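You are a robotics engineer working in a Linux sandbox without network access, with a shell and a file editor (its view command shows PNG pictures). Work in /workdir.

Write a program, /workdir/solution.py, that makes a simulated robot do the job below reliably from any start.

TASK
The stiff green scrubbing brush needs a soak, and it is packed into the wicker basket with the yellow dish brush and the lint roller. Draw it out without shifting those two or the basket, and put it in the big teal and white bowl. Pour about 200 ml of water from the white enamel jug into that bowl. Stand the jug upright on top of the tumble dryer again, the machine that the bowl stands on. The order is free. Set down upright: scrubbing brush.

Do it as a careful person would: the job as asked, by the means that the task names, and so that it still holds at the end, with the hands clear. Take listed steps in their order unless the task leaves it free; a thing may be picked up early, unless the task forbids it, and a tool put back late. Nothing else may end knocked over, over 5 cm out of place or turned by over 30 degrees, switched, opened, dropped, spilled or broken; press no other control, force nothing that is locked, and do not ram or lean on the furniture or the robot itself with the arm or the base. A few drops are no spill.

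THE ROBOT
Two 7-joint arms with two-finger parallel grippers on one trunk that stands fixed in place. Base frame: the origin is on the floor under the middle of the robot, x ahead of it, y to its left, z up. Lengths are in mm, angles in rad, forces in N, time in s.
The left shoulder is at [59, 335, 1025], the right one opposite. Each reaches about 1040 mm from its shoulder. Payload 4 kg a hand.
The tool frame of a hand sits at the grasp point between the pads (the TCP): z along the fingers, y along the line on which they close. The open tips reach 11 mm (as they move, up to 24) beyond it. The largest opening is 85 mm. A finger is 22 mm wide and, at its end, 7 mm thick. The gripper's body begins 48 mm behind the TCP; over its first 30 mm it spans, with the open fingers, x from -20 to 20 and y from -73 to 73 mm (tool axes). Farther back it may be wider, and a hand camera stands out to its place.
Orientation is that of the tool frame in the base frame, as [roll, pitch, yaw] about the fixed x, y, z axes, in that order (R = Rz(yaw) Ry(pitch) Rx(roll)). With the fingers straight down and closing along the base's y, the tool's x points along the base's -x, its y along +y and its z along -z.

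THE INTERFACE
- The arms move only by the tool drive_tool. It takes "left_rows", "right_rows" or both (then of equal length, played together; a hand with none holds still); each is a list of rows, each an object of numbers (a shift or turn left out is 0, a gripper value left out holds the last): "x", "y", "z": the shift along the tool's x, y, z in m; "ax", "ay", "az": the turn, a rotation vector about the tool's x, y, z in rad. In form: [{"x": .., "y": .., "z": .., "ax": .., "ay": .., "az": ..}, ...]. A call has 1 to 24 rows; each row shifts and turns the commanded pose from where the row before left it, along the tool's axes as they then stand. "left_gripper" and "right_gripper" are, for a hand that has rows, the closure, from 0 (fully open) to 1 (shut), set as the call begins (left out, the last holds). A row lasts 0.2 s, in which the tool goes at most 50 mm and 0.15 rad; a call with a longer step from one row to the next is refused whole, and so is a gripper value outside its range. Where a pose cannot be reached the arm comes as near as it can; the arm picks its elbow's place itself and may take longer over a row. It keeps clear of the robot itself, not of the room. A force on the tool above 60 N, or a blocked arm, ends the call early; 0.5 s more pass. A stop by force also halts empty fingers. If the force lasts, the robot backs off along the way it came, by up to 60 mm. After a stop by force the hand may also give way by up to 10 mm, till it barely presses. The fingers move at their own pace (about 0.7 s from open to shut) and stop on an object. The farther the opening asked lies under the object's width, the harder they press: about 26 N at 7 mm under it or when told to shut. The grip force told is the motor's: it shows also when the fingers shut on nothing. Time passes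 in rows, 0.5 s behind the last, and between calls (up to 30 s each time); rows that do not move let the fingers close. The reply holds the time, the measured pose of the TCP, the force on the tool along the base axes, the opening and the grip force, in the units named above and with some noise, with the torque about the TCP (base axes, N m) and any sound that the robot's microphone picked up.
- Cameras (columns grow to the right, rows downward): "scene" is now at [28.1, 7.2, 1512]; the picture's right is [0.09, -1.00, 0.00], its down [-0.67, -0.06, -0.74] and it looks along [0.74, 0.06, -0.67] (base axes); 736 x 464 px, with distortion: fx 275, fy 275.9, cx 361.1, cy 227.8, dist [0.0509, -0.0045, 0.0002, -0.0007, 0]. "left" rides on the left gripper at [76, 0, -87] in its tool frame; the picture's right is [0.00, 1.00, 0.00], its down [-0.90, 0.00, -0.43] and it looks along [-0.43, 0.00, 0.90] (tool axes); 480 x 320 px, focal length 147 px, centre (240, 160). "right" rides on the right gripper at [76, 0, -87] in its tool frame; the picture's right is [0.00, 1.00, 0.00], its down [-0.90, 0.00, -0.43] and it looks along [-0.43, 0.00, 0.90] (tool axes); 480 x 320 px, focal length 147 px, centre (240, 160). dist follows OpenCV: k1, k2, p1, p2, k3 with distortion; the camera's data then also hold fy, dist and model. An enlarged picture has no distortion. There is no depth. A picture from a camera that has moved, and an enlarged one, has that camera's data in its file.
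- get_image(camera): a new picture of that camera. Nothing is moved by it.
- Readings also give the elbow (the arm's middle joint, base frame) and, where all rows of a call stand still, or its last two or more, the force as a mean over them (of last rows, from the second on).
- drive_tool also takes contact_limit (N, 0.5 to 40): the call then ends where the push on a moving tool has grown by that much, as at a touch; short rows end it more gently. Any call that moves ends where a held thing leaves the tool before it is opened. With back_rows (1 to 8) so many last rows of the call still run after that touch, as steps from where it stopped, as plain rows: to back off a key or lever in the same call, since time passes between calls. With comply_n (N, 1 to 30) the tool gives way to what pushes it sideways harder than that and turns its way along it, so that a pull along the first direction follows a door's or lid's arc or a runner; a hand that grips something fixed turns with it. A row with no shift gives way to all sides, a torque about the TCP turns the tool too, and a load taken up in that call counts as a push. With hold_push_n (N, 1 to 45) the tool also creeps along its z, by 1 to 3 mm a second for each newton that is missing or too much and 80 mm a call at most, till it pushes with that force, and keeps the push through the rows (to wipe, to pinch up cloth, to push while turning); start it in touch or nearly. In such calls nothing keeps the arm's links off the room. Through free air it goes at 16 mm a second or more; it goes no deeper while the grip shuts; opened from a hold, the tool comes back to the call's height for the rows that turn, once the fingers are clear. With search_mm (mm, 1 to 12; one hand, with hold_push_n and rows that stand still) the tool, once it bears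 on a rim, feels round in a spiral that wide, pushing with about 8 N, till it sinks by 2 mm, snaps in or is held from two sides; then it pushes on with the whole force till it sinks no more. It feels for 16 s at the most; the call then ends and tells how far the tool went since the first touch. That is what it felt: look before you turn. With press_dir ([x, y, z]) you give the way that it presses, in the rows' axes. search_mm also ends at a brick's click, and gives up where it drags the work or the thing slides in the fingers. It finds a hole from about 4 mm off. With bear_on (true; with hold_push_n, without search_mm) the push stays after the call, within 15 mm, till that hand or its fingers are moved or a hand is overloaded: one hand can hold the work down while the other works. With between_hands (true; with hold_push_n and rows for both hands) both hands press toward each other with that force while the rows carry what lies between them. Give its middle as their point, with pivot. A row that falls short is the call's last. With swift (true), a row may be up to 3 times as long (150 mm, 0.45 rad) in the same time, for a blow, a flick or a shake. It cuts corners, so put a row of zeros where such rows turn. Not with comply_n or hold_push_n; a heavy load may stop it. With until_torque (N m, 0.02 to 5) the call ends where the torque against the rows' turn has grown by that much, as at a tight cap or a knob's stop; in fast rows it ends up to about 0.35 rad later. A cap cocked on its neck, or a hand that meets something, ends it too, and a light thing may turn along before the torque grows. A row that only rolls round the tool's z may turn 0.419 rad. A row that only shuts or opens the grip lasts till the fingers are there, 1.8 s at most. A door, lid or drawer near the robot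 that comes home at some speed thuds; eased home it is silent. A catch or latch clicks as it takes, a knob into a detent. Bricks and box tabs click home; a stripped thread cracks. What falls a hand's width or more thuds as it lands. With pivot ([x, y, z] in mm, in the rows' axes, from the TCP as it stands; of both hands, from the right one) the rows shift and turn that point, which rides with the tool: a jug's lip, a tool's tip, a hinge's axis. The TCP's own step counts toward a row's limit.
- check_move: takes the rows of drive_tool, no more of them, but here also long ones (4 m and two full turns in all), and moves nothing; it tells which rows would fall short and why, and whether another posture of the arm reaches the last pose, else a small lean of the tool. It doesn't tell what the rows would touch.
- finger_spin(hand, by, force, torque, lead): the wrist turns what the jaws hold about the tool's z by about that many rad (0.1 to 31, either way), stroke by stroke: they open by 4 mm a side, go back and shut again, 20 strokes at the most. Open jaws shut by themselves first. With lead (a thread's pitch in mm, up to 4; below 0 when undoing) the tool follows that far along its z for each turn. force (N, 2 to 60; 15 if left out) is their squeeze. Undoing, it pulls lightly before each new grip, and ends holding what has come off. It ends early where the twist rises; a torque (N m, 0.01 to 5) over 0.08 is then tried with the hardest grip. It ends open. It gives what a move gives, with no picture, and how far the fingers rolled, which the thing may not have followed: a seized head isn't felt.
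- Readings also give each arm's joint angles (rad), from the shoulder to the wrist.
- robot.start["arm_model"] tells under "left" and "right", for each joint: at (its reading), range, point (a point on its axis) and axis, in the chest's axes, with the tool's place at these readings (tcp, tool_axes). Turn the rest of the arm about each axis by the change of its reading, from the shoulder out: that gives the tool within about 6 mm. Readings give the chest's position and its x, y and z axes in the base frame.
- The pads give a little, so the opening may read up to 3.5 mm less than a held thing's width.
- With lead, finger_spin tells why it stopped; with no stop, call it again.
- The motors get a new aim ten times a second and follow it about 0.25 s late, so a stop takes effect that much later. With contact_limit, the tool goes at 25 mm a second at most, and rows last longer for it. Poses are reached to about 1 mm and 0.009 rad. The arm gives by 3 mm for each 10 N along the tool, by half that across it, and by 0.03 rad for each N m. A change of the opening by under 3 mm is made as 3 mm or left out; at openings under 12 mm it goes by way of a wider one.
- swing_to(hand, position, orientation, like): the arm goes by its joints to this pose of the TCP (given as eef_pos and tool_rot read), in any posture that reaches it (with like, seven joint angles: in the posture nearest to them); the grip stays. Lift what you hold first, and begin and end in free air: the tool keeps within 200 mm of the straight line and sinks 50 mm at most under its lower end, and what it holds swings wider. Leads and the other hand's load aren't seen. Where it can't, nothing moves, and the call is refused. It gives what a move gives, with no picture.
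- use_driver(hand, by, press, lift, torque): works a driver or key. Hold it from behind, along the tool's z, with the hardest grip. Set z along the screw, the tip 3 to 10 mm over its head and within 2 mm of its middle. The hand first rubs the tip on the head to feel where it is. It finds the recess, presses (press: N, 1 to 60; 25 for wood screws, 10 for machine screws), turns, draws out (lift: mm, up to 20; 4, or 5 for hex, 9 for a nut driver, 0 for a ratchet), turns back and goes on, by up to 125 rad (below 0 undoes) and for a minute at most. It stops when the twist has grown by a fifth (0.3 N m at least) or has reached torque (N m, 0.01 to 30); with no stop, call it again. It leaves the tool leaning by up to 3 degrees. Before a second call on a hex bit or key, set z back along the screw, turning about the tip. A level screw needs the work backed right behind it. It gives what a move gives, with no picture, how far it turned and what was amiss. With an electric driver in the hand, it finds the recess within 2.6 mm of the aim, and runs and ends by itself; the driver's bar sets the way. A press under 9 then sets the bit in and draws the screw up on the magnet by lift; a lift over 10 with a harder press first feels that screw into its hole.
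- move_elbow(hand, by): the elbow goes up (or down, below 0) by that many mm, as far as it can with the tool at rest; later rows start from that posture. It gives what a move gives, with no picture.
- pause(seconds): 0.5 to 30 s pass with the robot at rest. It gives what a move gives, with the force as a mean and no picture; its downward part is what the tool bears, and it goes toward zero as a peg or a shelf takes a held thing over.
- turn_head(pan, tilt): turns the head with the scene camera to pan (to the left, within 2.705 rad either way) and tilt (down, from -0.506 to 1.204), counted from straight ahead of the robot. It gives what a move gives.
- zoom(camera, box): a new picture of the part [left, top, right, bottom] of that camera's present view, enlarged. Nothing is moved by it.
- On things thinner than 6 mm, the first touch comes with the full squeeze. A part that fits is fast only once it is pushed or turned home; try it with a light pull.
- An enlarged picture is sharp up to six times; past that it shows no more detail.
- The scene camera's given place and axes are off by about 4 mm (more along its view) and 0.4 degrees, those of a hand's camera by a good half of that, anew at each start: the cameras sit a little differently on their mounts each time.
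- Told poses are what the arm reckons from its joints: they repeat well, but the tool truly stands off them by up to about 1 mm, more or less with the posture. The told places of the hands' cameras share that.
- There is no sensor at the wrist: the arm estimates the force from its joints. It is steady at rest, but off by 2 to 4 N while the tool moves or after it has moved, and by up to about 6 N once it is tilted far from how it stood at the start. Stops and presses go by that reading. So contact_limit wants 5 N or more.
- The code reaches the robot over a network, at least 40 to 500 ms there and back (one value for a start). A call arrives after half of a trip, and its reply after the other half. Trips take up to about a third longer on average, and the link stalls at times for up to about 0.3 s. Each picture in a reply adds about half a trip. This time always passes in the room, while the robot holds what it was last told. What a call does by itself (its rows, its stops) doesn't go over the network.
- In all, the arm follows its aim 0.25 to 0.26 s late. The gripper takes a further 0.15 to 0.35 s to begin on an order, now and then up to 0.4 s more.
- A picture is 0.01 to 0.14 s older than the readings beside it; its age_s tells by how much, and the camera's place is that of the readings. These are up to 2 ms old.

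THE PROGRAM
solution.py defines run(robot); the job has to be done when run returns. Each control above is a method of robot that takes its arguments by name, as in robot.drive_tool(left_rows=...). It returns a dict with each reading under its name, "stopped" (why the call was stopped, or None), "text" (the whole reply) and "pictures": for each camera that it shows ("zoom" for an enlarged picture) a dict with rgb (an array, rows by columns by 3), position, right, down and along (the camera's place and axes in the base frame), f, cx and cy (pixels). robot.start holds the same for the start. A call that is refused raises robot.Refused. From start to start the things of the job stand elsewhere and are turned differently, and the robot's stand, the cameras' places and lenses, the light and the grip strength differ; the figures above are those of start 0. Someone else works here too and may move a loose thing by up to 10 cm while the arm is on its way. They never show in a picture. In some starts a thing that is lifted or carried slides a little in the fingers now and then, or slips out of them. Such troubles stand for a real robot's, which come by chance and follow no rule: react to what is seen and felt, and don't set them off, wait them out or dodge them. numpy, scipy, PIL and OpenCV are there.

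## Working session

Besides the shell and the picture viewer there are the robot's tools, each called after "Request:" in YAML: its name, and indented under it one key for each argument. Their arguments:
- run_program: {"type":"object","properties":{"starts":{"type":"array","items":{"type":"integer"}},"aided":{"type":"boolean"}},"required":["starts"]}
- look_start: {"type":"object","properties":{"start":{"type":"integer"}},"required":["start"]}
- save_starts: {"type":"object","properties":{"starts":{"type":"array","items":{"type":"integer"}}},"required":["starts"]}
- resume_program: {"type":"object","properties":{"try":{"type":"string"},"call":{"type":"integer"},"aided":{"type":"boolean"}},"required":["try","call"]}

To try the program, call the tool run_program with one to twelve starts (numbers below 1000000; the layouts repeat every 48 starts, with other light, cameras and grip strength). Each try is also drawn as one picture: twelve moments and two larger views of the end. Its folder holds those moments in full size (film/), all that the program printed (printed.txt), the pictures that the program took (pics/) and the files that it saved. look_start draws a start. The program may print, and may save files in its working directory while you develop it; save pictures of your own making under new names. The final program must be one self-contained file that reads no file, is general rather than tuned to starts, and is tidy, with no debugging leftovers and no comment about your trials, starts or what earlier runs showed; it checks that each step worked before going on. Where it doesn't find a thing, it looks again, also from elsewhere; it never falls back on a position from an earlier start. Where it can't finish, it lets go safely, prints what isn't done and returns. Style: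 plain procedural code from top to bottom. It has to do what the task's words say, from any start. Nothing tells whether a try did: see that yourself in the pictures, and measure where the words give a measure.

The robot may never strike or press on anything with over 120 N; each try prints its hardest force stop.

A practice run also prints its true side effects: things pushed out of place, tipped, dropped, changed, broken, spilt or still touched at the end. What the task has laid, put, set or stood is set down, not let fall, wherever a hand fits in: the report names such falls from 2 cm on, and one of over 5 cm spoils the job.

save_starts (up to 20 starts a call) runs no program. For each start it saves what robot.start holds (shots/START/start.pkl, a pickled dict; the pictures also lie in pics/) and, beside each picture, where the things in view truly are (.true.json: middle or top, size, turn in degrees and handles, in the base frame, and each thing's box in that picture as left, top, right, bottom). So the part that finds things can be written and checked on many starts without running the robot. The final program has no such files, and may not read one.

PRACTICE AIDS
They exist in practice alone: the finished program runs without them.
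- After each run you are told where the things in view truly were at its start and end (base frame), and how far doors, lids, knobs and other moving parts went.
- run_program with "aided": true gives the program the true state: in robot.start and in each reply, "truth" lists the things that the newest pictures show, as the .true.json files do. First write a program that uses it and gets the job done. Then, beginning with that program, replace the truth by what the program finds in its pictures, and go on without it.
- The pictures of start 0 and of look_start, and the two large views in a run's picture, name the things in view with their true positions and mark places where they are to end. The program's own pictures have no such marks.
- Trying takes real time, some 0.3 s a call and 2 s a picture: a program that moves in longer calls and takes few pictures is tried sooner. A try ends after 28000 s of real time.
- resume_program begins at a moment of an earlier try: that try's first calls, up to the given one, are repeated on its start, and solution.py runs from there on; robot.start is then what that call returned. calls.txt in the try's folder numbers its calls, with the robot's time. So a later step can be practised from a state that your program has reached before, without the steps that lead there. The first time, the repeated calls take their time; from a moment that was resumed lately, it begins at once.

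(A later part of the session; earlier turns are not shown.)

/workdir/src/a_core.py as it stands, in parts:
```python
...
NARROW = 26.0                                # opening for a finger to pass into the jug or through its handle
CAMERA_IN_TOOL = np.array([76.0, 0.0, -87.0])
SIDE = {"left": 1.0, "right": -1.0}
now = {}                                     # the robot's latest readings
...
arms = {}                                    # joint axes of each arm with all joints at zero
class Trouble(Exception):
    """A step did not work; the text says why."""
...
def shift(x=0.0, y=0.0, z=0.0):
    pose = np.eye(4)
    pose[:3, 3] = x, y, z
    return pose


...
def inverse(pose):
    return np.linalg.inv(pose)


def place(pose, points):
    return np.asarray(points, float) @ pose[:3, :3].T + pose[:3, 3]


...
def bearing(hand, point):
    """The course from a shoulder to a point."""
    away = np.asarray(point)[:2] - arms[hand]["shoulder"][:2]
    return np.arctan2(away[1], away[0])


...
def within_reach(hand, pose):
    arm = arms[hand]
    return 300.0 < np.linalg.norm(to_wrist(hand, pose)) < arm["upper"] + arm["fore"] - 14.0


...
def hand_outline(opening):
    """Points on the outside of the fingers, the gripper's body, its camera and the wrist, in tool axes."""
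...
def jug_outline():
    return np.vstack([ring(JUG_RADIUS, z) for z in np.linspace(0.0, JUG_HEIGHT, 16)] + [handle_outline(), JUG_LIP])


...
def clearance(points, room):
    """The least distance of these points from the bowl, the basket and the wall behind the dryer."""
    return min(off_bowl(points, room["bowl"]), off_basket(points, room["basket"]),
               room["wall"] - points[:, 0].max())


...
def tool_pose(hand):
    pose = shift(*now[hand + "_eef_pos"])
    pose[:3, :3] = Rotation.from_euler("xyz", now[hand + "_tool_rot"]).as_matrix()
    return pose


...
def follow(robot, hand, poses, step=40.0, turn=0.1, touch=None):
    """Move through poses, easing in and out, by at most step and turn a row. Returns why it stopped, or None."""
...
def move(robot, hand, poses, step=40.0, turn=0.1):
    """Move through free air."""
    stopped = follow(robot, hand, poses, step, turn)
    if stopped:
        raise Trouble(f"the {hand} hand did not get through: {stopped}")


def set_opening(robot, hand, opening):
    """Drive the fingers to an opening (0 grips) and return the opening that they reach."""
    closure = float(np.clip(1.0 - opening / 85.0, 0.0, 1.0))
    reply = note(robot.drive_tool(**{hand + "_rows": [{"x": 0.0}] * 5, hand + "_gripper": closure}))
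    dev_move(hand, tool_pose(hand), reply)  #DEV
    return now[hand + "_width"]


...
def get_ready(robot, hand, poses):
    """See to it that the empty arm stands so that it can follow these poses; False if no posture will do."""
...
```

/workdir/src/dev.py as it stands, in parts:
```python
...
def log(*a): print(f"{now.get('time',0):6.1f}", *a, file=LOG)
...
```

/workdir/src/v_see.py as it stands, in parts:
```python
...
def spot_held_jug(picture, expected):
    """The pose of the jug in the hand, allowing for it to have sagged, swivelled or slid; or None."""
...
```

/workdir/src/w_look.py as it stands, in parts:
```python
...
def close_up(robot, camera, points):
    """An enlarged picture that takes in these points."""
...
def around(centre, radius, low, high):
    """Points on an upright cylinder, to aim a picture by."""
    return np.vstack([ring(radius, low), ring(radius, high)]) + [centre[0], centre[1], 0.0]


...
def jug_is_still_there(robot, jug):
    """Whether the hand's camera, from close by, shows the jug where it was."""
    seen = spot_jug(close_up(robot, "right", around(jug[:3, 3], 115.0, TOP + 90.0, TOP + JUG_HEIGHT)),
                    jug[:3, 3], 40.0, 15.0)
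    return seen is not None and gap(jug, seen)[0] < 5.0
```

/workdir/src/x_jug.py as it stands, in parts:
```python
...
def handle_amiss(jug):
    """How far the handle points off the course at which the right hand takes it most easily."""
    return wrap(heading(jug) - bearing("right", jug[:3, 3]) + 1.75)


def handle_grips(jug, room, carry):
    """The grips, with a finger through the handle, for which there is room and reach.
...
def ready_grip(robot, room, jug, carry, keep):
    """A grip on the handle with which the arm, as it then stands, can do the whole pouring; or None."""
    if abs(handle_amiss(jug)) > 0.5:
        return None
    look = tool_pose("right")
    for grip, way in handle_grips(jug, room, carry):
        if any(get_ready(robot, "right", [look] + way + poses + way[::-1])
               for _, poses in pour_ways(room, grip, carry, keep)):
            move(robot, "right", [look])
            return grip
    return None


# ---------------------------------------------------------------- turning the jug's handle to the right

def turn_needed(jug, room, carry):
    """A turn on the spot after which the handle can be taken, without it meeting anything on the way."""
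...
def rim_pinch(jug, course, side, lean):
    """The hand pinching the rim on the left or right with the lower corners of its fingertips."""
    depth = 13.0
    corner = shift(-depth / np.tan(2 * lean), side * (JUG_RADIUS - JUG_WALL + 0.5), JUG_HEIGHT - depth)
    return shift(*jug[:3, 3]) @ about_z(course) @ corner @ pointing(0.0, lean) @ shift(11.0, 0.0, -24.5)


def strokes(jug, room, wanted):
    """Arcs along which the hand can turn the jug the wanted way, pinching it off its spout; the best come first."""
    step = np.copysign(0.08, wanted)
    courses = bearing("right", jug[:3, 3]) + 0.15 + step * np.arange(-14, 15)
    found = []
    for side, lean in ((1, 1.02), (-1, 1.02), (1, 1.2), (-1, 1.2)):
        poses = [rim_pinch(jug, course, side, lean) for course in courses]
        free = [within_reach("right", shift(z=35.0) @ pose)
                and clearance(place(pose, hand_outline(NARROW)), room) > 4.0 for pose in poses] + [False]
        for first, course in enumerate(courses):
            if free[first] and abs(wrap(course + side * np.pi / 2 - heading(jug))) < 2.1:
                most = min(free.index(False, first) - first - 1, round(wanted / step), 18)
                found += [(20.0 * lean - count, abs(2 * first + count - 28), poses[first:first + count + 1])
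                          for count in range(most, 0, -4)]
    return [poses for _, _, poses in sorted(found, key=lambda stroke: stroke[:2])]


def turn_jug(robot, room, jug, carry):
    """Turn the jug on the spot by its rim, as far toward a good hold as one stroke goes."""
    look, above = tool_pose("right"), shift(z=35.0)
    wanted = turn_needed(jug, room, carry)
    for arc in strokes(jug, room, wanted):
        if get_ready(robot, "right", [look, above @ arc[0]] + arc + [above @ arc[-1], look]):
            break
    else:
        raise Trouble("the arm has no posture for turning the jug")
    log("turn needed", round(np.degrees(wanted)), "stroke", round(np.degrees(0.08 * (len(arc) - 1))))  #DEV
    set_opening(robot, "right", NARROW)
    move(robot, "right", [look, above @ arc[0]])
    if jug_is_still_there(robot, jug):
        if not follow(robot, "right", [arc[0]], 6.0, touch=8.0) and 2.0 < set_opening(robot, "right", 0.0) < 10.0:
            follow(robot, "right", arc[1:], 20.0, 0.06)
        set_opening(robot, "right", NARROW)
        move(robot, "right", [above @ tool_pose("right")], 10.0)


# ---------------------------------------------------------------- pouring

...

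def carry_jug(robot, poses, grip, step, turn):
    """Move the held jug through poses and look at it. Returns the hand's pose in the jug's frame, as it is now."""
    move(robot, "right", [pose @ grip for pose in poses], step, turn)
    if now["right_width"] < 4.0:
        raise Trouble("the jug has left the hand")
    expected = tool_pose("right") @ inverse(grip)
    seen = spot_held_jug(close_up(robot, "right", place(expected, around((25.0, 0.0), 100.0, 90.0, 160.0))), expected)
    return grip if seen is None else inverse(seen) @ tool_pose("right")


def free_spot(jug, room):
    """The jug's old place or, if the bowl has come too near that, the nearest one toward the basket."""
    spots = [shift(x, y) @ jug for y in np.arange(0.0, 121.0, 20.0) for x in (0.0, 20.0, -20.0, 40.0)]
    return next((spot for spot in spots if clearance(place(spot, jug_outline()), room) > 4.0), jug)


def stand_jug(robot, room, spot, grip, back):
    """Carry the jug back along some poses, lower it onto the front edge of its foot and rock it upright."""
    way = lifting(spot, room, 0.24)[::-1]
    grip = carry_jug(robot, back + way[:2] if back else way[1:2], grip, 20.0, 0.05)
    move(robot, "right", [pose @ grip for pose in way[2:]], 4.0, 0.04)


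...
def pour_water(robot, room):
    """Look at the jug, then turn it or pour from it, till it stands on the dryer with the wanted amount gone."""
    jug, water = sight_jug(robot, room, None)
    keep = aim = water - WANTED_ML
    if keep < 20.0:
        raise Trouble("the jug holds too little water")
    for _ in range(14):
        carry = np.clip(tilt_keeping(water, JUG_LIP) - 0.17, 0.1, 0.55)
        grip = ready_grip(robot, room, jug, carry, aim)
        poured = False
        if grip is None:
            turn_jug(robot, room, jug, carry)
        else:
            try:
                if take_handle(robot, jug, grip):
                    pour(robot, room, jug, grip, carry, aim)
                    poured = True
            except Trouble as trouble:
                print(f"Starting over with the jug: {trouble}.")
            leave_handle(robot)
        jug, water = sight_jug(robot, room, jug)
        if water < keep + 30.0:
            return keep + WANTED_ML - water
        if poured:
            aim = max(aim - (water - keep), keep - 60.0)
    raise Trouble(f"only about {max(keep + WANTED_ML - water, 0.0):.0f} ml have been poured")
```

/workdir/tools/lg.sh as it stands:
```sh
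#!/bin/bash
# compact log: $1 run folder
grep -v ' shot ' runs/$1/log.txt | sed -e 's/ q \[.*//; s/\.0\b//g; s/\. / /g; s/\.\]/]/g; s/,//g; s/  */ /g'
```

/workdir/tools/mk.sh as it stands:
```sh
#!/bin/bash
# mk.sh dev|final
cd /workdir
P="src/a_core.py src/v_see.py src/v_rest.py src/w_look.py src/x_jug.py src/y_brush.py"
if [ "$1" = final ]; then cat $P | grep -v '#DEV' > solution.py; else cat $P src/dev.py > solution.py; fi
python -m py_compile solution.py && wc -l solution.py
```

```bash
cd /workdir && python - <<'E'
p='src/x_jug.py'; s=open(p).read()
a=s.index('def turn_jug('); b=s.index('# ---------------------------------------------------------------- pouring')
s=s[:a]+'''def draw_needed(jug, room, carry):
    """How far to draw the jug toward the robot, as far as there is room, for the shoulder to bear its weight."""
    def beyond(distance):
        return np.linalg.norm((shift(-distance) @ jug)[:2, 3] - arms["right"]["shoulder"][:2]) - LIFT_REACH

    distance = 0.0
    while beyond(0.0) > 0.0 and beyond(distance) > -20.0:
        spot = shift(-distance - 15.0) @ jug
        if clearance(place(spot, jug_outline()), room) < 16.0 or not any(handle_grips(spot, room, carry)):
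            break
        distance += 15.0
    return distance


def wiggles(jug, room, distance):
    """Ways for the hand to draw the jug nearer by its rim. Twisted to and fro, it slides instead of tipping."""
    twists = np.tile([0.0, 0.08, 0.16, 0.24, 0.16, 0.08, 0.0, -0.08, -0.16, -0.24, -0.16, -0.08],
                     int(np.ceil(distance / 20.0)))
    for aside, lean in ((-0.15, 1.02), (0.1, 1.02), (-0.15, 1.2), (0.1, 1.2), (-0.4, 1.2)):
        course = bearing("right", jug[:3, 3]) + aside
        poses = [rim_pinch(shift(-drawn) @ jug, course + twist, -1, lean)
                 for drawn, twist in zip(np.linspace(0.0, distance, len(twists) + 1), np.r_[twists, 0.0])]
        if all(pinch_is_free(pose, room) for pose in poses):
            yield poses


def lead_jug(robot, jug, ways):
    """Pinch the jug's rim and lead it along the first of these ways that the arm can follow."""
    look, above = tool_pose("right"), shift(z=35.0)
    for way in ways:
        if get_ready(robot, "right", [look, above @ way[0]] + way + [above @ way[-1], look]):
            break
    else:
        raise Trouble("the arm has no posture for moving the jug by its rim")
    log("turn needed", round((way[-1][0, 3] - way[0][0, 3])), "stroke", len(way))  #DEV
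    set_opening(robot, "right", NARROW)
    move(robot, "right", [look, above @ way[0]])
    if jug_is_still_there(robot, jug):
        if not follow(robot, "right", [way[0]], 6.0, touch=8.0) and 2.0 < set_opening(robot, "right", 0.0) < 10.0:
            follow(robot, "right", way[1:], 20.0, 0.06)
        set_opening(robot, "right", NARROW)
        move(robot, "right", [above @ tool_pose("right")], 10.0)


'''+s[b:]
s=s.replace('''def strokes(''','''def pinch_is_free(pose, room):
    return within_reach("right", shift(z=35.0) @ pose) and clearance(place(pose, hand_outline(NARROW)), room) > 4.0


def strokes(''')
s=s.replace('''        free = [within_reach("right", shift(z=35.0) @ pose)
                and clearance(place(pose, hand_outline(NARROW)), room) > 4.0 for pose in poses] + [False]
''','''        free = [pinch_is_free(pose, room) for pose in poses] + [False]
''')
s=s.replace("turning the jug's handle to the right","bringing the jug round and nearer by its rim")
a=s.index('def carry_jug('); b=s.index('def free_spot(')
s=s[:a]+'''def check_hold(robot, grip):
    """Look at the held jug. Returns the hand's pose in the jug's frame, as it is now."""
    if now["right_width"] < 4.0:
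        raise Trouble("the jug has left the hand")
    expected = tool_pose("right") @ inverse(grip)
    seen = spot_held_jug(close_up(robot, "right", place(expected, around((25.0, 0.0), 100.0, 90.0, 160.0))), expected)
    return grip if seen is None else inverse(seen) @ tool_pose("right")


def carry_jug(robot, poses, grip, step, turn):
    """Move the held jug through poses and return the hold as it is then."""
    move(robot, "right", [pose @ grip for pose in poses], step, turn)
    return check_hold(robot, grip)


'''+s[b:]
s=s.replace('''    grip = carry_jug(robot, back + way[:2] if back else way[1:2], grip, 20.0, 0.05)
    move(robot, "right", [pose @ grip for pose in way[2:]], 4.0, 0.04)
''','''    follow(robot, "right", [pose @ grip for pose in (back + way[:2] if back else way[1:2])], 20.0, 0.05)
    grip = check_hold(robot, grip)
    follow(robot, "right", [pose @ grip for pose in way[2:]], 4.0, 0.04)
''')
s=s.replace('''        grip = ready_grip(robot, room, jug, carry, aim)
        poured = False
        if grip is None:
            turn_jug(robot, room, jug, carry)
''','''        handy, poured = abs(handle_amiss(jug)) < 0.5, False
        distance = draw_needed(jug, room, carry) if handy else 0.0
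        grip = ready_grip(robot, room, jug, carry, aim) if handy and not distance else None
        if distance:
            lead_jug(robot, jug, wiggles(jug, room, distance))
        elif grip is None:
            lead_jug(robot, jug, strokes(jug, room, turn_needed(jug, room, carry)))
''')
s=s.replace('''    if abs(handle_amiss(jug)) > 0.5:
        return None
''','')
open(p,'w').write(s)
p='src/a_core.py'; s=open(p).read()
s=s.replace('''CAMERA_IN_TOOL =''','''LIFT_REACH = 825.0                           # how far from the shoulder the arm can lift the full jug
CAMERA_IN_TOOL =''')
open(p,'w').write(s)
E
tools/mk.sh dev; (python tools/fake.py 0 1 2 4 6 8 10 11 12 13 > /tmp/f1 & python tools/fake.py 14 15 17 18 19 3 5 7 9 16 > /tmp/f2; wait); cat /tmp/f1 /tmp/f2 | cut -c1-170
```

```text
1226 solution.py
0 yaw None off (0, 0): 58/18; -59/19 | H -94 tip 32 hand 67 jug 12 swings 6 2.9s
1 yaw None off (0, 0): -135/85 | H -60 tip 27 hand 41 jug 8 swings 4 0.7s
2 yaw None off (0, 0): -60/19; 50/15; -30/25 | H -88 tip 32 hand 47 jug 12 swings 5 3.9s
4 yaw None off (0, 0): 40/14; -62/19; -30/25 | H -81 tip 32 hand 53 jug 13 swings 6 5.6s
6 yaw None off (0, 0): -55/19; -55/19; 62/19; -90/61 | H -82 tip 32 hand 17 jug 3 swings 8 3.6s
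8 yaw None off (0, 0): 59/18; -75/49 | H -84 tip 32 hand 9 jug 12 swings 6 2.2s
10 yaw None off (0, 0): 44/13; -90/61 | H -81 tip 23 hand 5 jug 8 swings 4 1.1s
11 yaw None off (0, 0): 45/16; -53/16; -75/49 | H -71 tip 32 hand 29 jug 12 swings 7 1.9s
12 yaw None off (0, 0): 53/17; -61/19; -45/37 | H -70 tip 32 hand 46 jug 12 swings 6 2.1s
13 yaw None off (0, 0): -41/13; -37/13; -37/13; -135/85 | H -104 tip 32 hand 21 jug 12 swings 6 2.2s
14 yaw None off (0, 0): 46/16; -55/17; -25/8; -90/61 | H -88 tip 32 hand 14 jug 9 swings 6 1.6s
15 yaw None off (0, 0): 47/14; -90/61 | H -91 tip 32 hand 8 jug 13 swings 4 1.1s
17 yaw None off (0, 0): -58/18; -49/15; -45/37 | H -86 tip 32 hand 59 jug 13 swings 6 1.7s
18 yaw None off (0, 0): -56/19; -60/37 | H -105 tip 18 hand 5 jug 12 swings 6 2.5s
19 yaw None off (0, 0): -105/73 | H -76 tip 18 hand 6 jug 13 swings 4 0.6s
3 yaw None off (0, 0):  | H -90 tip 32 hand 68 jug 12 swings 5 0.5s
5 yaw None off (0, 0): 40/12; 32/15; -41/13 | H -73 tip 32 hand 43 jug 13 swings 6 8.0s
7 yaw None off (0, 0):  | H -86 tip 32 hand 15 jug 13 swings 5 0.6s
9 yaw None off (0, 0):  | H -90 tip 32 hand 37 jug 12 swings 4 0.4s
16 yaw None off (0, 0): -47/14 | H -70 tip 32 hand 83 jug 13 swings 4 2.0s
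```

Request:
run_program:
  starts: [1,13,19,10,18,15]
  aided: true

```text
start 1: the program ran to its end; ended at 134 s after 60 calls; force stops 0; side effects: none; picture: runs/015_start1/film.png
truly, at the start (base frame, mm): scrubbing brush middle [731.0, 180.0, 900.0], turned 0.0 degrees; teal mixing bowl middle [649.0, -113.0, 898.0], turned -11.0 degrees; enamel watering jug middle [975.0, -121.0, 925.0], turned -60.0 degrees; dish brush middle [734.0, 240.0, 878.0], turned 0.0 degrees; lint roller middle [734.0, 116.0, 884.0], turned 0.0 degrees; tumble dryer start button middle [504.0, -175.0, 760.0], slid to -0.0 (shut 0.0, open 2.0); tumble dryer power button middle [504.0, -70.0, 760.0], slid to -0.0 (shut 0.0, open 2.0)
truly, at the end (base frame, mm): scrubbing brush middle [648.0, -114.0, 924.0], turned -38.0 degrees; teal mixing bowl middle [648.0, -113.0, 898.0], turned -11.0 degrees; enamel watering jug middle [843.0, -118.0, 925.0], turned -69.0 degrees; tumble dryer top top [795.0, 80.0, 850.0], turned -90.0 degrees; dish brush middle [734.0, 240.0, 878.0], turned 0.0 degrees; lint roller middle [734.0, 116.0, 884.0], turned 0.0 degrees; washing machine start button middle [524.0, 465.0, 760.0], slid to -0.0 (shut 0.0, open 2.0); washing machine power button middle [524.0, 570.0, 760.0], slid to -0.0 (shut 0.0, open 2.0); tumble dryer water tank middle [578.0, 268.0, 768.0], slid to 0.0 (shut 0.0, open 200.0); washing machine program dial middle [516.0, 725.0, 776.0], turned to 0.0 degrees (shut 0.0, open 315.0); chest freezer lid middle [708.0, -680.0, 822.0], turned to -0.0 degrees (shut 0.0, open 80.0); orange hand towel middle [719.0, 718.0, 853.0], its own corners [[565.0, 933.0, 853.0], [567.0, 529.0, 854.0], [860.0,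 514.0, 859.0], [859.0, 917.0, 857.0]], 100% lying open
truly, parts that move: tumble dryer start button slides from 0 (shut) to 2 (open) mm: -0 at the start, -0 to -0 on the way, -0 at the end; tumble dryer power button slides from 0 (shut) to 2 (open) mm: -0 at the start, -0 to -0 on the way, -0 at the end; washing machine start button slides from 0 (shut) to 2 (open) mm: -0 at the start, -0 to -0 on the way, -0 at the end; washing machine power button slides from 0 (shut) to 2 (open) mm: -0 at the start, -0 to -0 on the way, -0 at the end; washing machine program dial turns from 0 (shut) to 315 (open) degrees: 0 at the start, 0 to 0 on the way, 0 at the end; tumble dryer water tank slides from 0 (shut) to 200 (open) mm: 0 at the start, 0 to 0 on the way, 0 at the end; chest freezer lid turns from 0 (shut) to 80 (open) degrees: -0 at the start, -0 to -0 on the way, -0 at the end; tumble dryer program dial turns from 0 (shut) to 315 (open) degrees: 0 at the start, 0 to 0 on the way, 0 at the end
Not done: the pouring, since the right hand did not get through: the arm fell short of its aim.
The scrubbing brush stands in the bowl.

start 13: the program ran to its end; ended at 325 s after 137 calls; force stops 0; side effects: none; picture: runs/015_start13/film.png
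truly, at the start (base frame, mm): scrubbing brush middle [747.0, 136.0, 900.0], turned 0.0 degrees; teal mixing bowl middle [571.0, -188.0, 898.0], turned 73.0 degrees; enamel watering jug middle [961.0, -123.0, 925.0], turned 91.0 degrees; tumble dryer top top [745.0, -20.0, 850.0], turned -90.0 degrees; dish brush middle [750.0, 196.0, 878.0], turned 0.0 degrees; lint roller middle [750.0, 72.0, 884.0], turned 0.0 degrees; tumble dryer start button middle [454.0, -275.0, 760.0], slid to -0.0 (shut 0.0, open 2.0); tumble dryer power button middle [454.0, -170.0, 760.0], slid to -0.0 (shut 0.0, open 2.0); washing machine program dial middle [466.0, 625.0, 776.0], turned to 0.0 degrees (shut 0.0, open 315.0); washing machine power button middle [474.0, 470.0, 760.0], slid to -0.0 (shut 0.0, open 2.0); tumble dryer program dial middle [446.0, -15.0, 776.0], turned to 0.0 degrees (shut 0.0, open 315.0); washing machine start button middle [474.0, 365.0, 760.0], slid to -0.0 (shut 0.0, open 2.0); orange hand towel middle [669.0, 618.0, 853.0], its own corners [[515.0, 833.0, 853.0], [517.0, 429.0, 854.0], [810.0, 414.0, 859.0], [809.0, 817.0, 857.0]], 100% lying open
truly, at the end (base frame, mm): scrubbing brush middle [571.0, -188.0, 923.0], turned -45.0 degrees; teal mixing bowl middle [571.0, -188.0, 898.0], turned 73.0 degrees; enamel watering jug middle [839.0, -141.0, 925.0], turned -101.0 degrees; tumble dryer top top [745.0, -20.0, 850.0], turned -90.0 degrees; dish brush middle [750.0, 196.0, 878.0], turned 0.0 degrees; lint roller middle [750.0, 72.0, 884.0], turned 0.0 degrees; orange hand towel middle [669.0, 618.0, 853.0], its own corners [[515.0, 833.0, 853.0], [517.0, 429.0, 854.0], [810.0, 414.0, 859.0], [809.0, 817.0, 857.0]], 100% lying open; washing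 machine power button middle [474.0, 470.0, 760.0], slid to -0.0 (shut 0.0, open 2.0); washing machine program dial middle [466.0, 625.0, 776.0], turned to 0.0 degrees (shut 0.0, open 315.0); washing machine start button middle [474.0, 365.0, 760.0], slid to -0.0 (shut 0.0, open 2.0); tumble dryer start button middle [454.0, -275.0, 760.0], slid to -0.0 (shut 0.0, open 2.0)
truly, parts that move: tumble dryer start button slides from 0 (shut) to 2 (open) mm: -0 at the start, -0 to -0 on the way, -0 at the end; tumble dryer power button slides from 0 (shut) to 2 (open) mm: -0 at the start, -0 to -0 on the way, -0 at the end; washing machine program dial turns from 0 (shut) to 315 (open) degrees: 0 at the start, 0 to 0 on the way, 0 at the end; washing machine power button slides from 0 (shut) to 2 (open) mm: -0 at the start, -0 to -0 on the way, -0 at the end; tumble dryer program dial turns from 0 (shut) to 315 (open) degrees: 0 at the start, 0 to 0 on the way, 0 at the end; washing machine start button slides from 0 (shut) to 2 (open) mm: -0 at the start, -0 to -0 on the way, -0 at the end; tumble dryer water tank slides from 0 (shut) to 200 (open) mm: 0 at the start, 0 to 0 on the way, 0 at the end
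About 217 ml are poured, and the jug stands on the dryer.
The scrubbing brush stands in the bowl.

start 19: the program ran to its end; ended at 229 s after 97 calls; force stops 0; side effects: none; picture: runs/015_start19/film.png
truly, at the start (base frame, mm): scrubbing brush middle [797.0, 198.0, 900.0], turned 0.0 degrees; teal mixing bowl middle [619.0, -96.0, 898.0], turned -175.0 degrees; enamel watering jug middle [911.0, -54.0, 925.0], turned -76.0 degrees; tumble dryer top top [795.0, 30.0, 850.0], turned -90.0 degrees; dish brush middle [800.0, 258.0, 878.0], turned 0.0 degrees; lint roller middle [800.0, 134.0, 884.0], turned 0.0 degrees; tumble dryer start button middle [504.0, -225.0, 760.0], slid to -0.0 (shut 0.0, open 2.0); tumble dryer power button middle [504.0, -120.0, 760.0], slid to -0.0 (shut 0.0, open 2.0)
truly, at the end (base frame, mm): scrubbing brush middle [620.0, -95.0, 923.0], turned -38.0 degrees; teal mixing bowl middle [619.0, -96.0, 898.0], turned -175.0 degrees; enamel watering jug middle [804.0, -53.0, 925.0], turned -75.0 degrees; tumble dryer top top [795.0, 30.0, 850.0], turned -90.0 degrees; dish brush middle [800.0, 258.0, 878.0], turned 0.0 degrees; lint roller middle [800.0, 134.0, 884.0], turned 0.0 degrees; washing machine power button middle [524.0, 520.0, 760.0], slid to -0.0 (shut 0.0, open 2.0); washing machine start button middle [524.0, 415.0, 760.0], slid to -0.0 (shut 0.0, open 2.0); washing machine program dial middle [516.0, 675.0, 776.0], turned to 0.0 degrees (shut 0.0, open 315.0); orange hand towel middle [719.0, 668.0, 853.0], its own corners [[565.0, 883.0, 853.0], [567.0, 479.0, 854.0], [860.0, 464.0, 859.0], [859.0, 867.0, 857.0]], 100% lying open; tumble dryer start button middle [504.0, -225.0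, 760.0], slid to -0.0 (shut 0.0, open 2.0)
truly, parts that move: tumble dryer start button slides from 0 (shut) to 2 (open) mm: -0 at the start, -0 to -0 on the way, -0 at the end; tumble dryer power button slides from 0 (shut) to 2 (open) mm: -0 at the start, -0 to -0 on the way, -0 at the end; washing machine power button slides from 0 (shut) to 2 (open) mm: -0 at the start, -0 to -0 on the way, -0 at the end; washing machine start button slides from 0 (shut) to 2 (open) mm: -0 at the start, -0 to -0 on the way, -0 at the end; washing machine program dial turns from 0 (shut) to 315 (open) degrees: 0 at the start, 0 to 0 on the way, 0 at the end; tumble dryer program dial turns from 0 (shut) to 315 (open) degrees: 0 at the start, 0 to 0 on the way, 0 at the end; tumble dryer water tank slides from 0 (shut) to 200 (open) mm: 0 at the start, 0 to 0 on the way, 0 at the end
About 199 ml are poured, and the jug stands on the dryer.
The scrubbing brush stands in the bowl.

start 10: the program ran to its end; ended at 232 s after 107 calls; force stops 0; side effects: none; picture: runs/015_start10/film.png
truly, at the start (base frame, mm): scrubbing brush middle [747.0, 220.0, 900.0], turned 0.0 degrees; teal mixing bowl middle [630.0, -116.0, 898.0], turned -106.0 degrees; enamel watering jug middle [871.0, -33.0, 925.0], turned -136.0 degrees; tumble dryer top top [745.0, 80.0, 850.0], turned -90.0 degrees; dish brush middle [750.0, 280.0, 878.0], turned 0.0 degrees; lint roller middle [750.0, 156.0, 884.0], turned 0.0 degrees; tumble dryer start button middle [454.0, -175.0, 760.0], slid to -0.0 (shut 0.0, open 2.0); tumble dryer power button middle [454.0, -70.0, 760.0], slid to -0.0 (shut 0.0, open 2.0); tumble dryer program dial middle [446.0, 85.0, 776.0],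 turned to 0.0 degrees (shut 0.0, open 315.0)
truly, at the end (base frame, mm): scrubbing brush middle [631.0, -118.0, 924.0], turned -38.0 degrees; teal mixing bowl middle [630.0, -116.0, 898.0], turned -106.0 degrees; enamel watering jug middle [791.0, -37.0, 925.0], turned -77.0 degrees; tumble dryer top top [745.0, 80.0, 850.0], turned -90.0 degrees; dish brush middle [750.0, 280.0, 878.0], turned 0.0 degrees; lint roller middle [750.0, 156.0, 884.0], turned 0.0 degrees; washing machine start button middle [474.0, 465.0, 760.0], slid to -0.0 (shut 0.0, open 2.0); washing machine power button middle [474.0, 570.0, 760.0], slid to -0.0 (shut 0.0, open 2.0); chest freezer lid middle [658.0, -680.0, 822.0], turned to -0.0 degrees (shut 0.0, open 80.0); orange hand towel middle [669.0, 718.0, 853.0], its own corners [[515.0, 933.0, 853.0], [517.0, 529.0, 854.0], [810.0, 514.0, 859.0], [810.0, 917.0, 857.0]], 100% lying open; tumble dryer water tank middle [528.0, 268.0, 768.0], slid to 0.0 (shut 0.0, open 200.0); washing machine program dial middle [466.0, 725.0, 776.0], turned to 0.0 degrees (shut 0.0, open 315.0); wicker basket middle [750.0, 220.0, 915.0], turned 0.0 degrees
truly, parts that move: tumble dryer start button slides from 0 (shut) to 2 (open) mm: -0 at the start, -0 to -0 on the way, -0 at the end; tumble dryer power button slides from 0 (shut) to 2 (open) mm: -0 at the start, -0 to -0 on the way, -0 at the end; tumble dryer program dial turns from 0 (shut) to 315 (open) degrees: 0 at the start, 0 to 0 on the way, 0 at the end; washing machine start button slides from 0 (shut) to 2 (open) mm: -0 at the start, -0 to -0 on the way, -0 at the end; washing machine power button slides from 0 (shut) to 2 (open) mm: -0 at the start, -0 to -0 on the way, -0 at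 the end; tumble dryer water tank slides from 0 (shut) to 200 (open) mm: 0 at the start, 0 to 0 on the way, 0 at the end; washing machine program dial turns from 0 (shut) to 315 (open) degrees: 0 at the start, 0 to 0 on the way, 0 at the end; chest freezer lid turns from 0 (shut) to 80 (open) degrees: -0 at the start, -0 to -0 on the way, -0 at the end
About 203 ml are poured, and the jug stands on the dryer.
The scrubbing brush stands in the bowl.

start 18: the program ran to its end; ended at 294 s after 124 calls; force stops 0; side effects: none; picture: runs/015_start18/film.png
truly, at the start (base frame, mm): scrubbing brush middle [696.0, 180.0, 900.0], turned 0.0 degrees; teal mixing bowl middle [602.0, -103.0, 898.0], turned -2.0 degrees; enamel watering jug middle [857.0, -55.0, 925.0], turned 172.0 degrees; tumble dryer top top [745.0, 80.0, 850.0], turned -90.0 degrees; dish brush middle [699.0, 240.0, 878.0], turned 0.0 degrees; lint roller middle [699.0, 116.0, 884.0], turned 0.0 degrees; wicker basket middle [699.0, 180.0, 915.0], turned 0.0 degrees; tumble dryer program dial middle [446.0, 85.0, 776.0], turned to 0.0 degrees (shut 0.0, open 315.0); tumble dryer start button middle [454.0, -175.0, 760.0], slid to -0.0 (shut 0.0, open 2.0); tumble dryer power button middle [454.0, -70.0, 760.0], slid to -0.0 (shut 0.0, open 2.0); tumble dryer water tank middle [528.0, 268.0, 768.0], slid to 0.0 (shut 0.0, open 200.0)
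truly, at the end (base frame, mm): scrubbing brush middle [602.0, -102.0, 924.0], turned -39.0 degrees; teal mixing bowl middle [602.0, -103.0, 898.0], turned -2.0 degrees; enamel watering jug middle [803.0, -71.0, 925.0], turned -107.0 degrees; tumble dryer top top [745.0, 80.0, 850.0], turned -90.0 degrees; dish brush middle [699.0, 240.0, 878.0], turned 0.0 degrees; lint roller middle [699.0, 116.0, 884.0], turned 0.0 degrees; washing machine start button middle [474.0, 465.0, 760.0], slid to -0.0 (shut 0.0, open 2.0); washing machine power button middle [474.0, 570.0, 760.0], slid to -0.0 (shut 0.0, open 2.0); chest freezer lid middle [658.0, -680.0, 822.0], turned to -0.0 degrees (shut 0.0, open 80.0); orange hand towel middle [669.0, 718.0, 853.0], its own corners [[515.0, 933.0, 853.0], [517.0, 529.0, 854.0], [810.0, 514.0, 859.0], [809.0, 917.0, 857.0]], 100% lying open; tumble dryer water tank middle [528.0, 268.0, 768.0], slid to 0.0 (shut 0.0, open 200.0); washing machine program dial middle [466.0, 725.0, 776.0], turned to 0.0 degrees (shut 0.0, open 315.0); wicker basket middle [699.0, 180.0, 915.0], turned 0.0 degrees
truly, parts that move: tumble dryer program dial turns from 0 (shut) to 315 (open) degrees: 0 at the start, 0 to 0 on the way, 0 at the end; tumble dryer start button slides from 0 (shut) to 2 (open) mm: -0 at the start, -0 to -0 on the way, -0 at the end; tumble dryer power button slides from 0 (shut) to 2 (open) mm: -0 at the start, -0 to -0 on the way, -0 at the end; tumble dryer water tank slides from 0 (shut) to 200 (open) mm: 0 at the start, 0 to 0 on the way, 0 at the end; washing machine start button slides from 0 (shut) to 2 (open) mm: -0 at the start, -0 to -0 on the way, -0 at the end; washing machine power button slides from 0 (shut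) to 2 (open) mm: -0 at the start, -0 to -0 on the way, -0 at the end; washing machine program dial turns from 0 (shut) to 315 (open) degrees: 0 at the start, 0 to 0 on the way, 0 at the end; chest freezer lid turns from 0 (shut) to 80 (open) degrees: -0 at the start, -0 to -0 on the way, -0 at the end
About 219 ml are poured, and the jug stands on the dryer.
Starting over with the brush: the left hand did not get through: stopped in row 5 (left hand): the held thing left the tool; the commanded pose is now the measured one.
The scrubbing brush stands in the bowl.

start 15: the program ran to its end; ended at 238 s after 106 calls; force stops 0; side effects: none; picture: runs/015_start15/film.png
truly, at the start (base frame, mm): scrubbing brush middle [797.0, 121.0, 900.0], turned 0.0 degrees; teal mixing bowl middle [657.0, -160.0, 898.0], turned 158.0 degrees; enamel watering jug middle [912.0, -182.0, 925.0], turned -151.0 degrees; tumble dryer top top [795.0, -20.0, 850.0], turned -90.0 degrees; dish brush middle [800.0, 181.0, 878.0], turned 0.0 degrees; lint roller middle [800.0, 57.0, 884.0], turned 0.0 degrees; tumble dryer program dial middle [496.0, -15.0, 776.0], turned to 0.0 degrees (shut 0.0, open 315.0)
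truly, at the end (base frame, mm): scrubbing brush middle [655.0, -159.0, 923.0], turned -39.0 degrees; teal mixing bowl middle [657.0, -160.0, 898.0], turned 158.0 degrees; enamel watering jug middle [846.0, -184.0, 925.0], turned -87.0 degrees; tumble dryer top top [795.0, -20.0, 850.0], turned -90.0 degrees; dish brush middle [800.0, 181.0, 878.0], turned 0.0 degrees; lint roller middle [800.0, 57.0, 884.0], turned 0.0 degrees; washing machine power button middle [524.0, 470.0, 760.0], slid to -0.0 (shut 0.0, open 2.0); washing machine program dial middle [516.0, 625.0, 776.0], turned to 0.0 degrees (shut 0.0, open 315.0); washing machine start button middle [524.0, 365.0, 760.0], slid to -0.0 (shut 0.0, open 2.0); orange hand towel middle [719.0, 618.0, 853.0], its own corners [[565.0, 833.0, 853.0], [567.0, 429.0, 854.0], [860.0, 414.0, 859.0], [860.0, 817.0, 857.0]], 100% lying open; tumble dryer start button middle [504.0, -275.0, 760.0], slid to -0.0 (shut 0.0, open 2.0)
truly, parts that move: tumble dryer program dial turns from 0 (shut) to 315 (open) degrees: 0 at the start, 0 to 0 on the way, 0 at the end; washing machine program dial turns from 0 (shut) to 315 (open) degrees: 0 at the start, 0 to 0 on the way, 0 at the end; washing machine start button slides from 0 (shut) to 2 (open) mm: -0 at the start, -0 to -0 on the way, -0 at the end; washing machine power button slides from 0 (shut) to 2 (open) mm: -0 at the start, -0 to -0 on the way, -0 at the end; tumble dryer start button slides from 0 (shut) to 2 (open) mm: -0 at the start, -0 to -0 on the way, -0 at the end; tumble dryer power button slides from 0 (shut) to 2 (open) mm: -0 at the start, -0 to -0 on the way, -0 at the end; tumble dryer water tank slides from 0 (shut) to 200 (open) mm: 0 at the start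, 0 to 0 on the way, 0 at the end
About 210 ml are poured, and the jug stands on the dryer.
The scrubbing brush stands in the bowl.
```

```bash
cd /workdir && python tools/rep.py '015*' | cut -c1-260; tools/lg.sh 015_start1 | sed -n '/turn needed/,/sight_brush\|hover l/p' | cut -c1-170 | head -40
```

```text
015_start1 | W 414/48 | pool 12/13 | turns -135/85 | jug n3 s44 e1 | brush n5 s0.84 e2 | bowl n4 s0.72 e6 | cam lr
015_start10 | W 508/48 511/49 510/48 304/45 | pool 211/69 | turns 47/14 -90/61 | jug n11 s43.1 e2 | held n7 s125 e1 | brush n5 s0.89 e2 | bowl n5 s0.69 e3 | slip [ 2. 2.8 -6.2] [-8.2 -1.8 -3.2] | cam lr
015_start13 | W 440/42 442/41 440/40 440/42 441/43 223/27 | pool 224/72 | turns -41/13 56/17 37/11 -120/73 | jug n16 s21.2 e20 | held n7 s113 e1 | brush n5 s0.79 e2 | bowl n5 s0.64 e7 | slip [ 2.4 1. -2.4] [ 0.1 -0.3 1.2] | cam lr
015_start15 | W 418/48 420/47 420/46 208/26 | pool 215/66 | turns 47/14 -75/49 | jug n11 s42.7 e3 | held n7 s132 e1 | brush n5 s0.9 e2 | bowl n5 s0.69 e4 | slip [ 1.6 -2.1 -1.3] [-0.2 -0.5 -0.8] | cam lr
015_start18 | W 542/42 555/49 552/49 323/48 | pool 227/71 | turns -56/19 -60/37 | jug n11 s43.1 e4 | held n7 s105 e2 | brush n9 s0.88 e2 | bowl n5 s0.66 e8 | slip [ 1.1 8.2 -6.3] [-1.9 -0.4 4.8] | cam lr
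       235.6    move_brush l [692. 180. 993.] err 96.3 0.001 F [-2  stopped in row 5 (left hand): the held thing left the tool; the commanded pose is now th
015_start19 | W 576/50 575/49 377/48 | pool 209/46 | turns -105/73 | jug n9 s46.7 e1 | held n7 s127 e1 | brush n5 s0.9 e1 | bowl n5 s0.65 e5 | slip [ 2. 2.9 -4.7] [-4. -1. -0.3] | cam lr
 32.1 turn needed -135 stroke 85
 34.5 lead_jug r [ 470 -480 1130] err 0 0.000 F [-1.1 1.4 1.4] w 25.8 0.1
 39.4 lead_jug r [ 964 -156 1043] err 1.2 0.004 F [0.5 2.3 1.3] w 25.8 0
 39.4 seen jug [ 975 -121 925] y-57 t0 sup 44.02 TRUE [975 -121 925] y-60 t0 
 42.1 lead_jug r [ 964 -156 1009] err 0.4 0.005 F [-0.4 2.9 3.1] w 25.8 0.1
 44.3 lead_jug r [ 964 -156 1010] err 0 0.000 F [-0.2 3.2 3.1] w 6.1 35.5
 49.1 lead_jug r [ 949 -156 1010] err 1.3 0.011 F [-0.2 2.8 5.8] w 6.1 35
 53.9 lead_jug r [ 928 -158 1011] err 3.1 0.016 F [2.2 1.9 5.4] w 5.7 34.4
 58.6 lead_jug r [ 896 -158 1011] err 2.6 0.002 F [1.7 0.5 7.2] w 5.7 34.8
 63.4 lead_jug r [ 867 -156 1012] err 2.7 0.006 F [3.7 -0.9 9.9] w 5.3 34.5
 68.2 lead_jug r [ 844 -155 1013] err 3.5 0.008 F [3.4 -1 14.3] w 4.2 33
 73.1 lead_jug r [ 828 -153 1013] err 5.1 0.008 F [-0.3 0.4 17.1] w 3.4 32.4
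 75.5 lead_jug r [ 828 -153 1013] err 0 0.000 F [-1.4 1.3 2.4] w 25.8 0.1
 77.3 lead_jug r [ 827 -153 1034] err 14.7 0.020 F [-0.1 1.7 0.5] w 25.8 0
 78.4 retire r [ 816 -155 1060] err 0.6 0.001 F [0.5 2.2 0.9] w 25.8 0.1
 82.4 retire r [ 470 -480 1129] err 0.8 0.006 F [0.6 3.2 1.6] w 25.8 0.1
 85.5 hover l [ 674 192 1075] err 0.9 0.007 F [0.6 0.6 -0.7] w 85.1 0
```

```bash
cd /workdir && grep -A40 'turn needed' runs/015_start1/log.txt | grep -E 'lead_jug|!' | cut -c1-220 | head -14; for s in 13 19 10 18 15; do echo $s; tools/lg.sh 015_start$s | tac | sed -n '1,/turn needed/p' | tac | grep lead_jug | tail -n +4 | sed -e 's/.*lead_jug r//' | tr '\n' ';' | cut -c1-600; echo; done
```

```text
  34.5    lead_jug r [ 470. -480. 1130.] err 0.0 0.000 F [-1.1, 1.4, 1.4] w 25.8 0.1 q [-2.21, 0.36, -1.96, 1.9, 0.16, 0.7, 0.26]
  39.4    lead_jug r [ 964. -156. 1043.] err 1.2 0.004 F [0.5, 2.3, 1.3] w 25.8 0.0 q [0.08, 1.02, -0.49, 0.75, 0.99, 0.51, -0.68]
  42.1    lead_jug r [ 964. -156. 1009.] err 0.4 0.005 F [-0.4, 2.9, 3.1] w 25.8 0.1 q [0.08, 1.04, -0.42, 0.82, 1.02, 0.42, -0.76]
  44.3    lead_jug r [ 964. -156. 1010.] err 0.0 0.000 F [-0.2, 3.2, 3.1] w 6.1 35.5 q [0.08, 1.04, -0.43, 0.81, 1.02, 0.43, -0.76]
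  49.1    lead_jug r [ 949. -156. 1010.] err 1.3 0.011 F [-0.2, 2.8, 5.8] w 6.1 35.0 q [-0.04, 1.02, -0.58, 0.91, 0.96, 0.35, -0.52]
  53.9    lead_jug r [ 928. -158. 1011.] err 3.1 0.016 F [2.2, 1.9, 5.4] w 5.7 34.4 q [-0.05, 0.96, -0.52, 1.04, 1.01, 0.25, -0.64]
  58.6    lead_jug r [ 896. -158. 1011.] err 2.6 0.002 F [1.7, 0.5, 7.2] w 5.7 34.8 q [0.22, 0.83, -0.07, 1.19, 1.05, 0.2, -1.09]
  63.4    lead_jug r [ 867. -156. 1012.] err 2.7 0.006 F [3.7, -0.9, 9.9] w 5.3 34.5 q [0.44, 0.79, 0.2, 1.28, 1.09, 0.26, -1.4]
  68.2    lead_jug r [ 844. -155. 1013.] err 3.5 0.008 F [3.4, -1.0, 14.3] w 4.2 33.0 q [0.54, 0.76, 0.34, 1.37, 1.07, 0.2, -1.45]
  73.1    lead_jug r [ 828. -153. 1013.] err 5.1 0.008 F [-0.3, 0.4, 17.1] w 3.4 32.4 q [0.51, 0.7, 0.38, 1.48, 1.0, -0.04, -1.28]
  75.5    lead_jug r [ 828. -153. 1013.] err 0.0 0.000 F [-1.4, 1.3, 2.4] w 25.8 0.1 q [0.52, 0.7, 0.38, 1.48, 1.0, -0.03, -1.28]
  77.3    lead_jug r [ 827. -153. 1034.] err 14.7 0.020 F [-0.1, 1.7, 0.5] w 25.8 0.0 q [0.36, 0.66, 0.12, 1.44, 1.03, 0.11, -1.18]
13
 [ 954 -182 1010] err 0 0.000 F [-0.7 -0.3 0.2] w 4 28.2; [ 939 -179 1010] err 3.4 0.007 F [-0.7 3.4 1.5] w 3.6 27.4; [ 914 -188 1011] err 6.5 0.010 F [4 -1.6 3.8] w 3.6 27.2; [ 876 -184 1011] err 3.4 0.004 F [-1.2 -4 6.5] w 3.6 26.8; [ 850 -179 1010] err 2.3 0.010 F [1.4 -1.9 7] w 3.6 27.1; [ 835 -177 1011] err 5.1 0.009 F [0.4 0.4 7.3] w 3.6 27.6; [ 834 -176 1010] err 0 0.000 F [-1 1.6 2.3] w 26 0.1; [ 832 -177 1038] err 8 0.002 F [-0.5 0.2 -2.2] w 26 0.1;

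19
 [ 908 -89 1009] err 0 0.000 F [-5.5 2.2 -1.5] w 6.4 42.9; [ 896 -88 1010] err 0.5 0.008 F [-5.2 0.9 0.5] w 6.4 42.7; [ 872 -92 1009] err 3.4 0.007 F [-3.6 0.6 0.4] w 6.4 43.1; [ 840 -88 1009] err 0.6 0.006 F [-4.1 -0.2 2.2] w 6.4 42.2; [ 815 -87 1010] err 1.1 0.008 F [-3 0 2.5] w 6.4 42.3; [ 801 -87 1010] err 3.4 0.003 F [-6.2 0.1 4.2] w 6 41.7; [ 801 -86 1010] err 0 0.000 F [-6 0.1 -2.4] w 26 0; [ 802 -88 1042] err 3.6 0.008 F [-4.6 1.2 -1.6] w 26 0.1;

10
 [ 882 -73 1009] err 0 0.000 F [3.4 1.1 2.2] w 6.7 40.1; [ 868 -72 1009] err 2 0.007 F [3.1 1 4.6] w 6.7 40; [ 839 -76 1009] err 3 0.010 F [2.7 -0.4 5.4] w 6.7 39.2; [ 803 -74 1009] err 1.1 0.002 F [5.3 -2 4] w 6.7 39.7; [ 790 -71 1009] err 3.4 0.003 F [1.3 -1 4.2] w 6.7 39.9; [ 790 -72 1008] err 0 0.000 F [2.2 -1 1.7] w 26.4 0; [ 790 -72 1043] err 0.6 0.003 F [1.5 -0.2 1.7] w 26.4 0;

18
 [ 868 -109 1010] err 0 0.000 F [-0.4 0.5 3.7] w 6.4 32.5; [ 847 -106 1010] err 2.6 0.007 F [-1.4 3.9 7.2] w 6.4 32.5; [ 828 -108 1011] err 1.7 0.007 F [-3 2.6 9.5] w 6.4 32.4; [ 808 -108 1011] err 2 0.007 F [0.9 3.6 9.3] w 6.4 33.2; [ 809 -108 1011] err 0 0.000 F [-0.4 2.7 3.4] w 26 0.1; [ 809 -109 1042] err 4.6 0.011 F [-2.3 2.6 3.2] w 26 0.1;

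15
 [ 915 -221 1009] err 0 0.000 F [1.5 1.3 0.8] w 6.9 27.4; [ 898 -222 1009] err 1.2 0.004 F [3.5 0.6 1.5] w 6.9 27.7; [ 856 -221 1009] err 2.3 0.004 F [0.6 -1.2 4.9] w 6.9 27.3; [ 838 -218 1010] err 3.3 0.004 F [0.8 2 5.7] w 6.9 27.4; [ 838 -218 1010] err 0 0.000 F [0.4 1.9 1.5] w 26.5 0; [ 839 -219 1043] err 2.1 0.000 F [1.3 1.7 -0.2] w 26.5 0;
```

```bash
cd /workdir && cat > /tmp/t10.py <<'E'
import re,glob,numpy as np
R=[]
for f in glob.glob('/workdir/runs/01[345]*/log.txt'):
    L=open(f).read().split('\n'); last={}
    for i,l in enumerate(L):
        g=re.search(r'(\w+) ([rl]) \[.*err ([\d.]+) ([\d.]+).* q (\[.*\])',l)
        if g:
            q=eval(g[5]); p=last.get(g[2],q); last[g[2]]=q
            if '!' in L[i+1] and 'stopped' in L[i+1]: continue
            if '014_start1' in f and 'start11' not in f: continue
            R.append((float(g[3]),float(g[4]),0 if q[5]*p[5]<0 else min(abs(q[5]),abs(p[5])),abs(q[5]),g[1],f.split('/')[-2],l[:7],L[i+1][:150] if '!' in L[i+1] else ''))
for lo,hi in ((0,.05),(.05,.1),(.1,.2),(.2,.3),(.3,.5),(.5,3)):
    e=np.array([r[0] for r in R if lo<=r[3]<hi and r[0]>0]); print(lo,hi,len(e),np.round(np.percentile(e,[50,90,100]),1))
for r in sorted(R)[::-1][:16]: print(r)
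E
python /tmp/t10.py
```

```text
Traceback (most recent call last):
  File "/tmp/t10.py", line 8, in <module>
    q=eval(g[5]); p=last.get(g[2],q); last[g[2]]=q
  File "<string>", line 1
    [-2.8  0.1 -2.2  1.9 -0.4  0.8  0.8]
     ^^^^^^^^^^^^^^
SyntaxError: invalid syntax. Perhaps you forgot a comma?
```

```bash
cd /workdir && sed -i "s/q=eval(g\[5\])/q=[float(x) for x in re.findall(r'-?\\\\d+\\\\.?\\\\d*',g[5])]/" /tmp/t10.py && python /tmp/t10.py | cut -c1-220
```

```text
0 0.05 26 [0.9 3.6 8. ]
0.05 0.1 7 [1.7 3.4 4.6]
0.1 0.2 48 [ 1.1  3.4 14.7]
0.2 0.3 54 [1.1 2.7 3.5]
0.3 0.5 66 [1.  1.9 3.9]
0.5 3 556 [0.9 2.  3.6]
(14.7, 0.02, 0, 0.11, 'lead_jug', '015_start1', '  77.3 ', '')
(8.0, 0.002, 0, 0.04, 'lead_jug', '015_start13', ' 171.9 ', '')
(6.5, 0.01, 0.1, 0.1, 'lead_jug', '015_start13', ' 151.8 ', '')
(5.1, 0.009, 0, 0.04, 'lead_jug', '015_start13', ' 166.9 ', '')
(5.1, 0.008, 0, 0.04, 'lead_jug', '015_start1', '  73.1 ', '')
(4.6, 0.011, 0, 0.06, 'lead_jug', '015_start18', ' 116.5 ', '')
(3.9, 0.006, 0.3, 0.3, 'turn_jug', '014_start6', '  54.5 ', '')
(3.6, 0.012, 0.7, 0.7, 'retire', '014_start5', ' 205.3 ', '')
(3.6, 0.008, 0, 0.11, 'lead_jug', '015_start19', '  79.4 ', '')
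(3.5, 0.008, 0.2, 0.2, 'lead_jug', '015_start1', '  68.2 ', '')
(3.5, 0.007, 0, 0.4, 'turn_jug', '014_start6', ' 100.7 ', '')
(3.5, 0.005, 0.7, 0.8, 'turn_jug', '014_start5', ' 112.0 ', '')
(3.4, 0.009, 0.72, 0.72, 'retire', '015_start1', '  30.1 ', '')
(3.4, 0.007, 0.21, 0.21, 'lead_jug', '015_start13', ' 146.8 ', '')
(3.4, 0.007, 0.14, 0.14, 'lead_jug', '015_start19', '  58.4 ', '')
(3.4, 0.004, 0.1, 0.1, 'lead_jug', '015_start13', ' 156.8 ', '')
```

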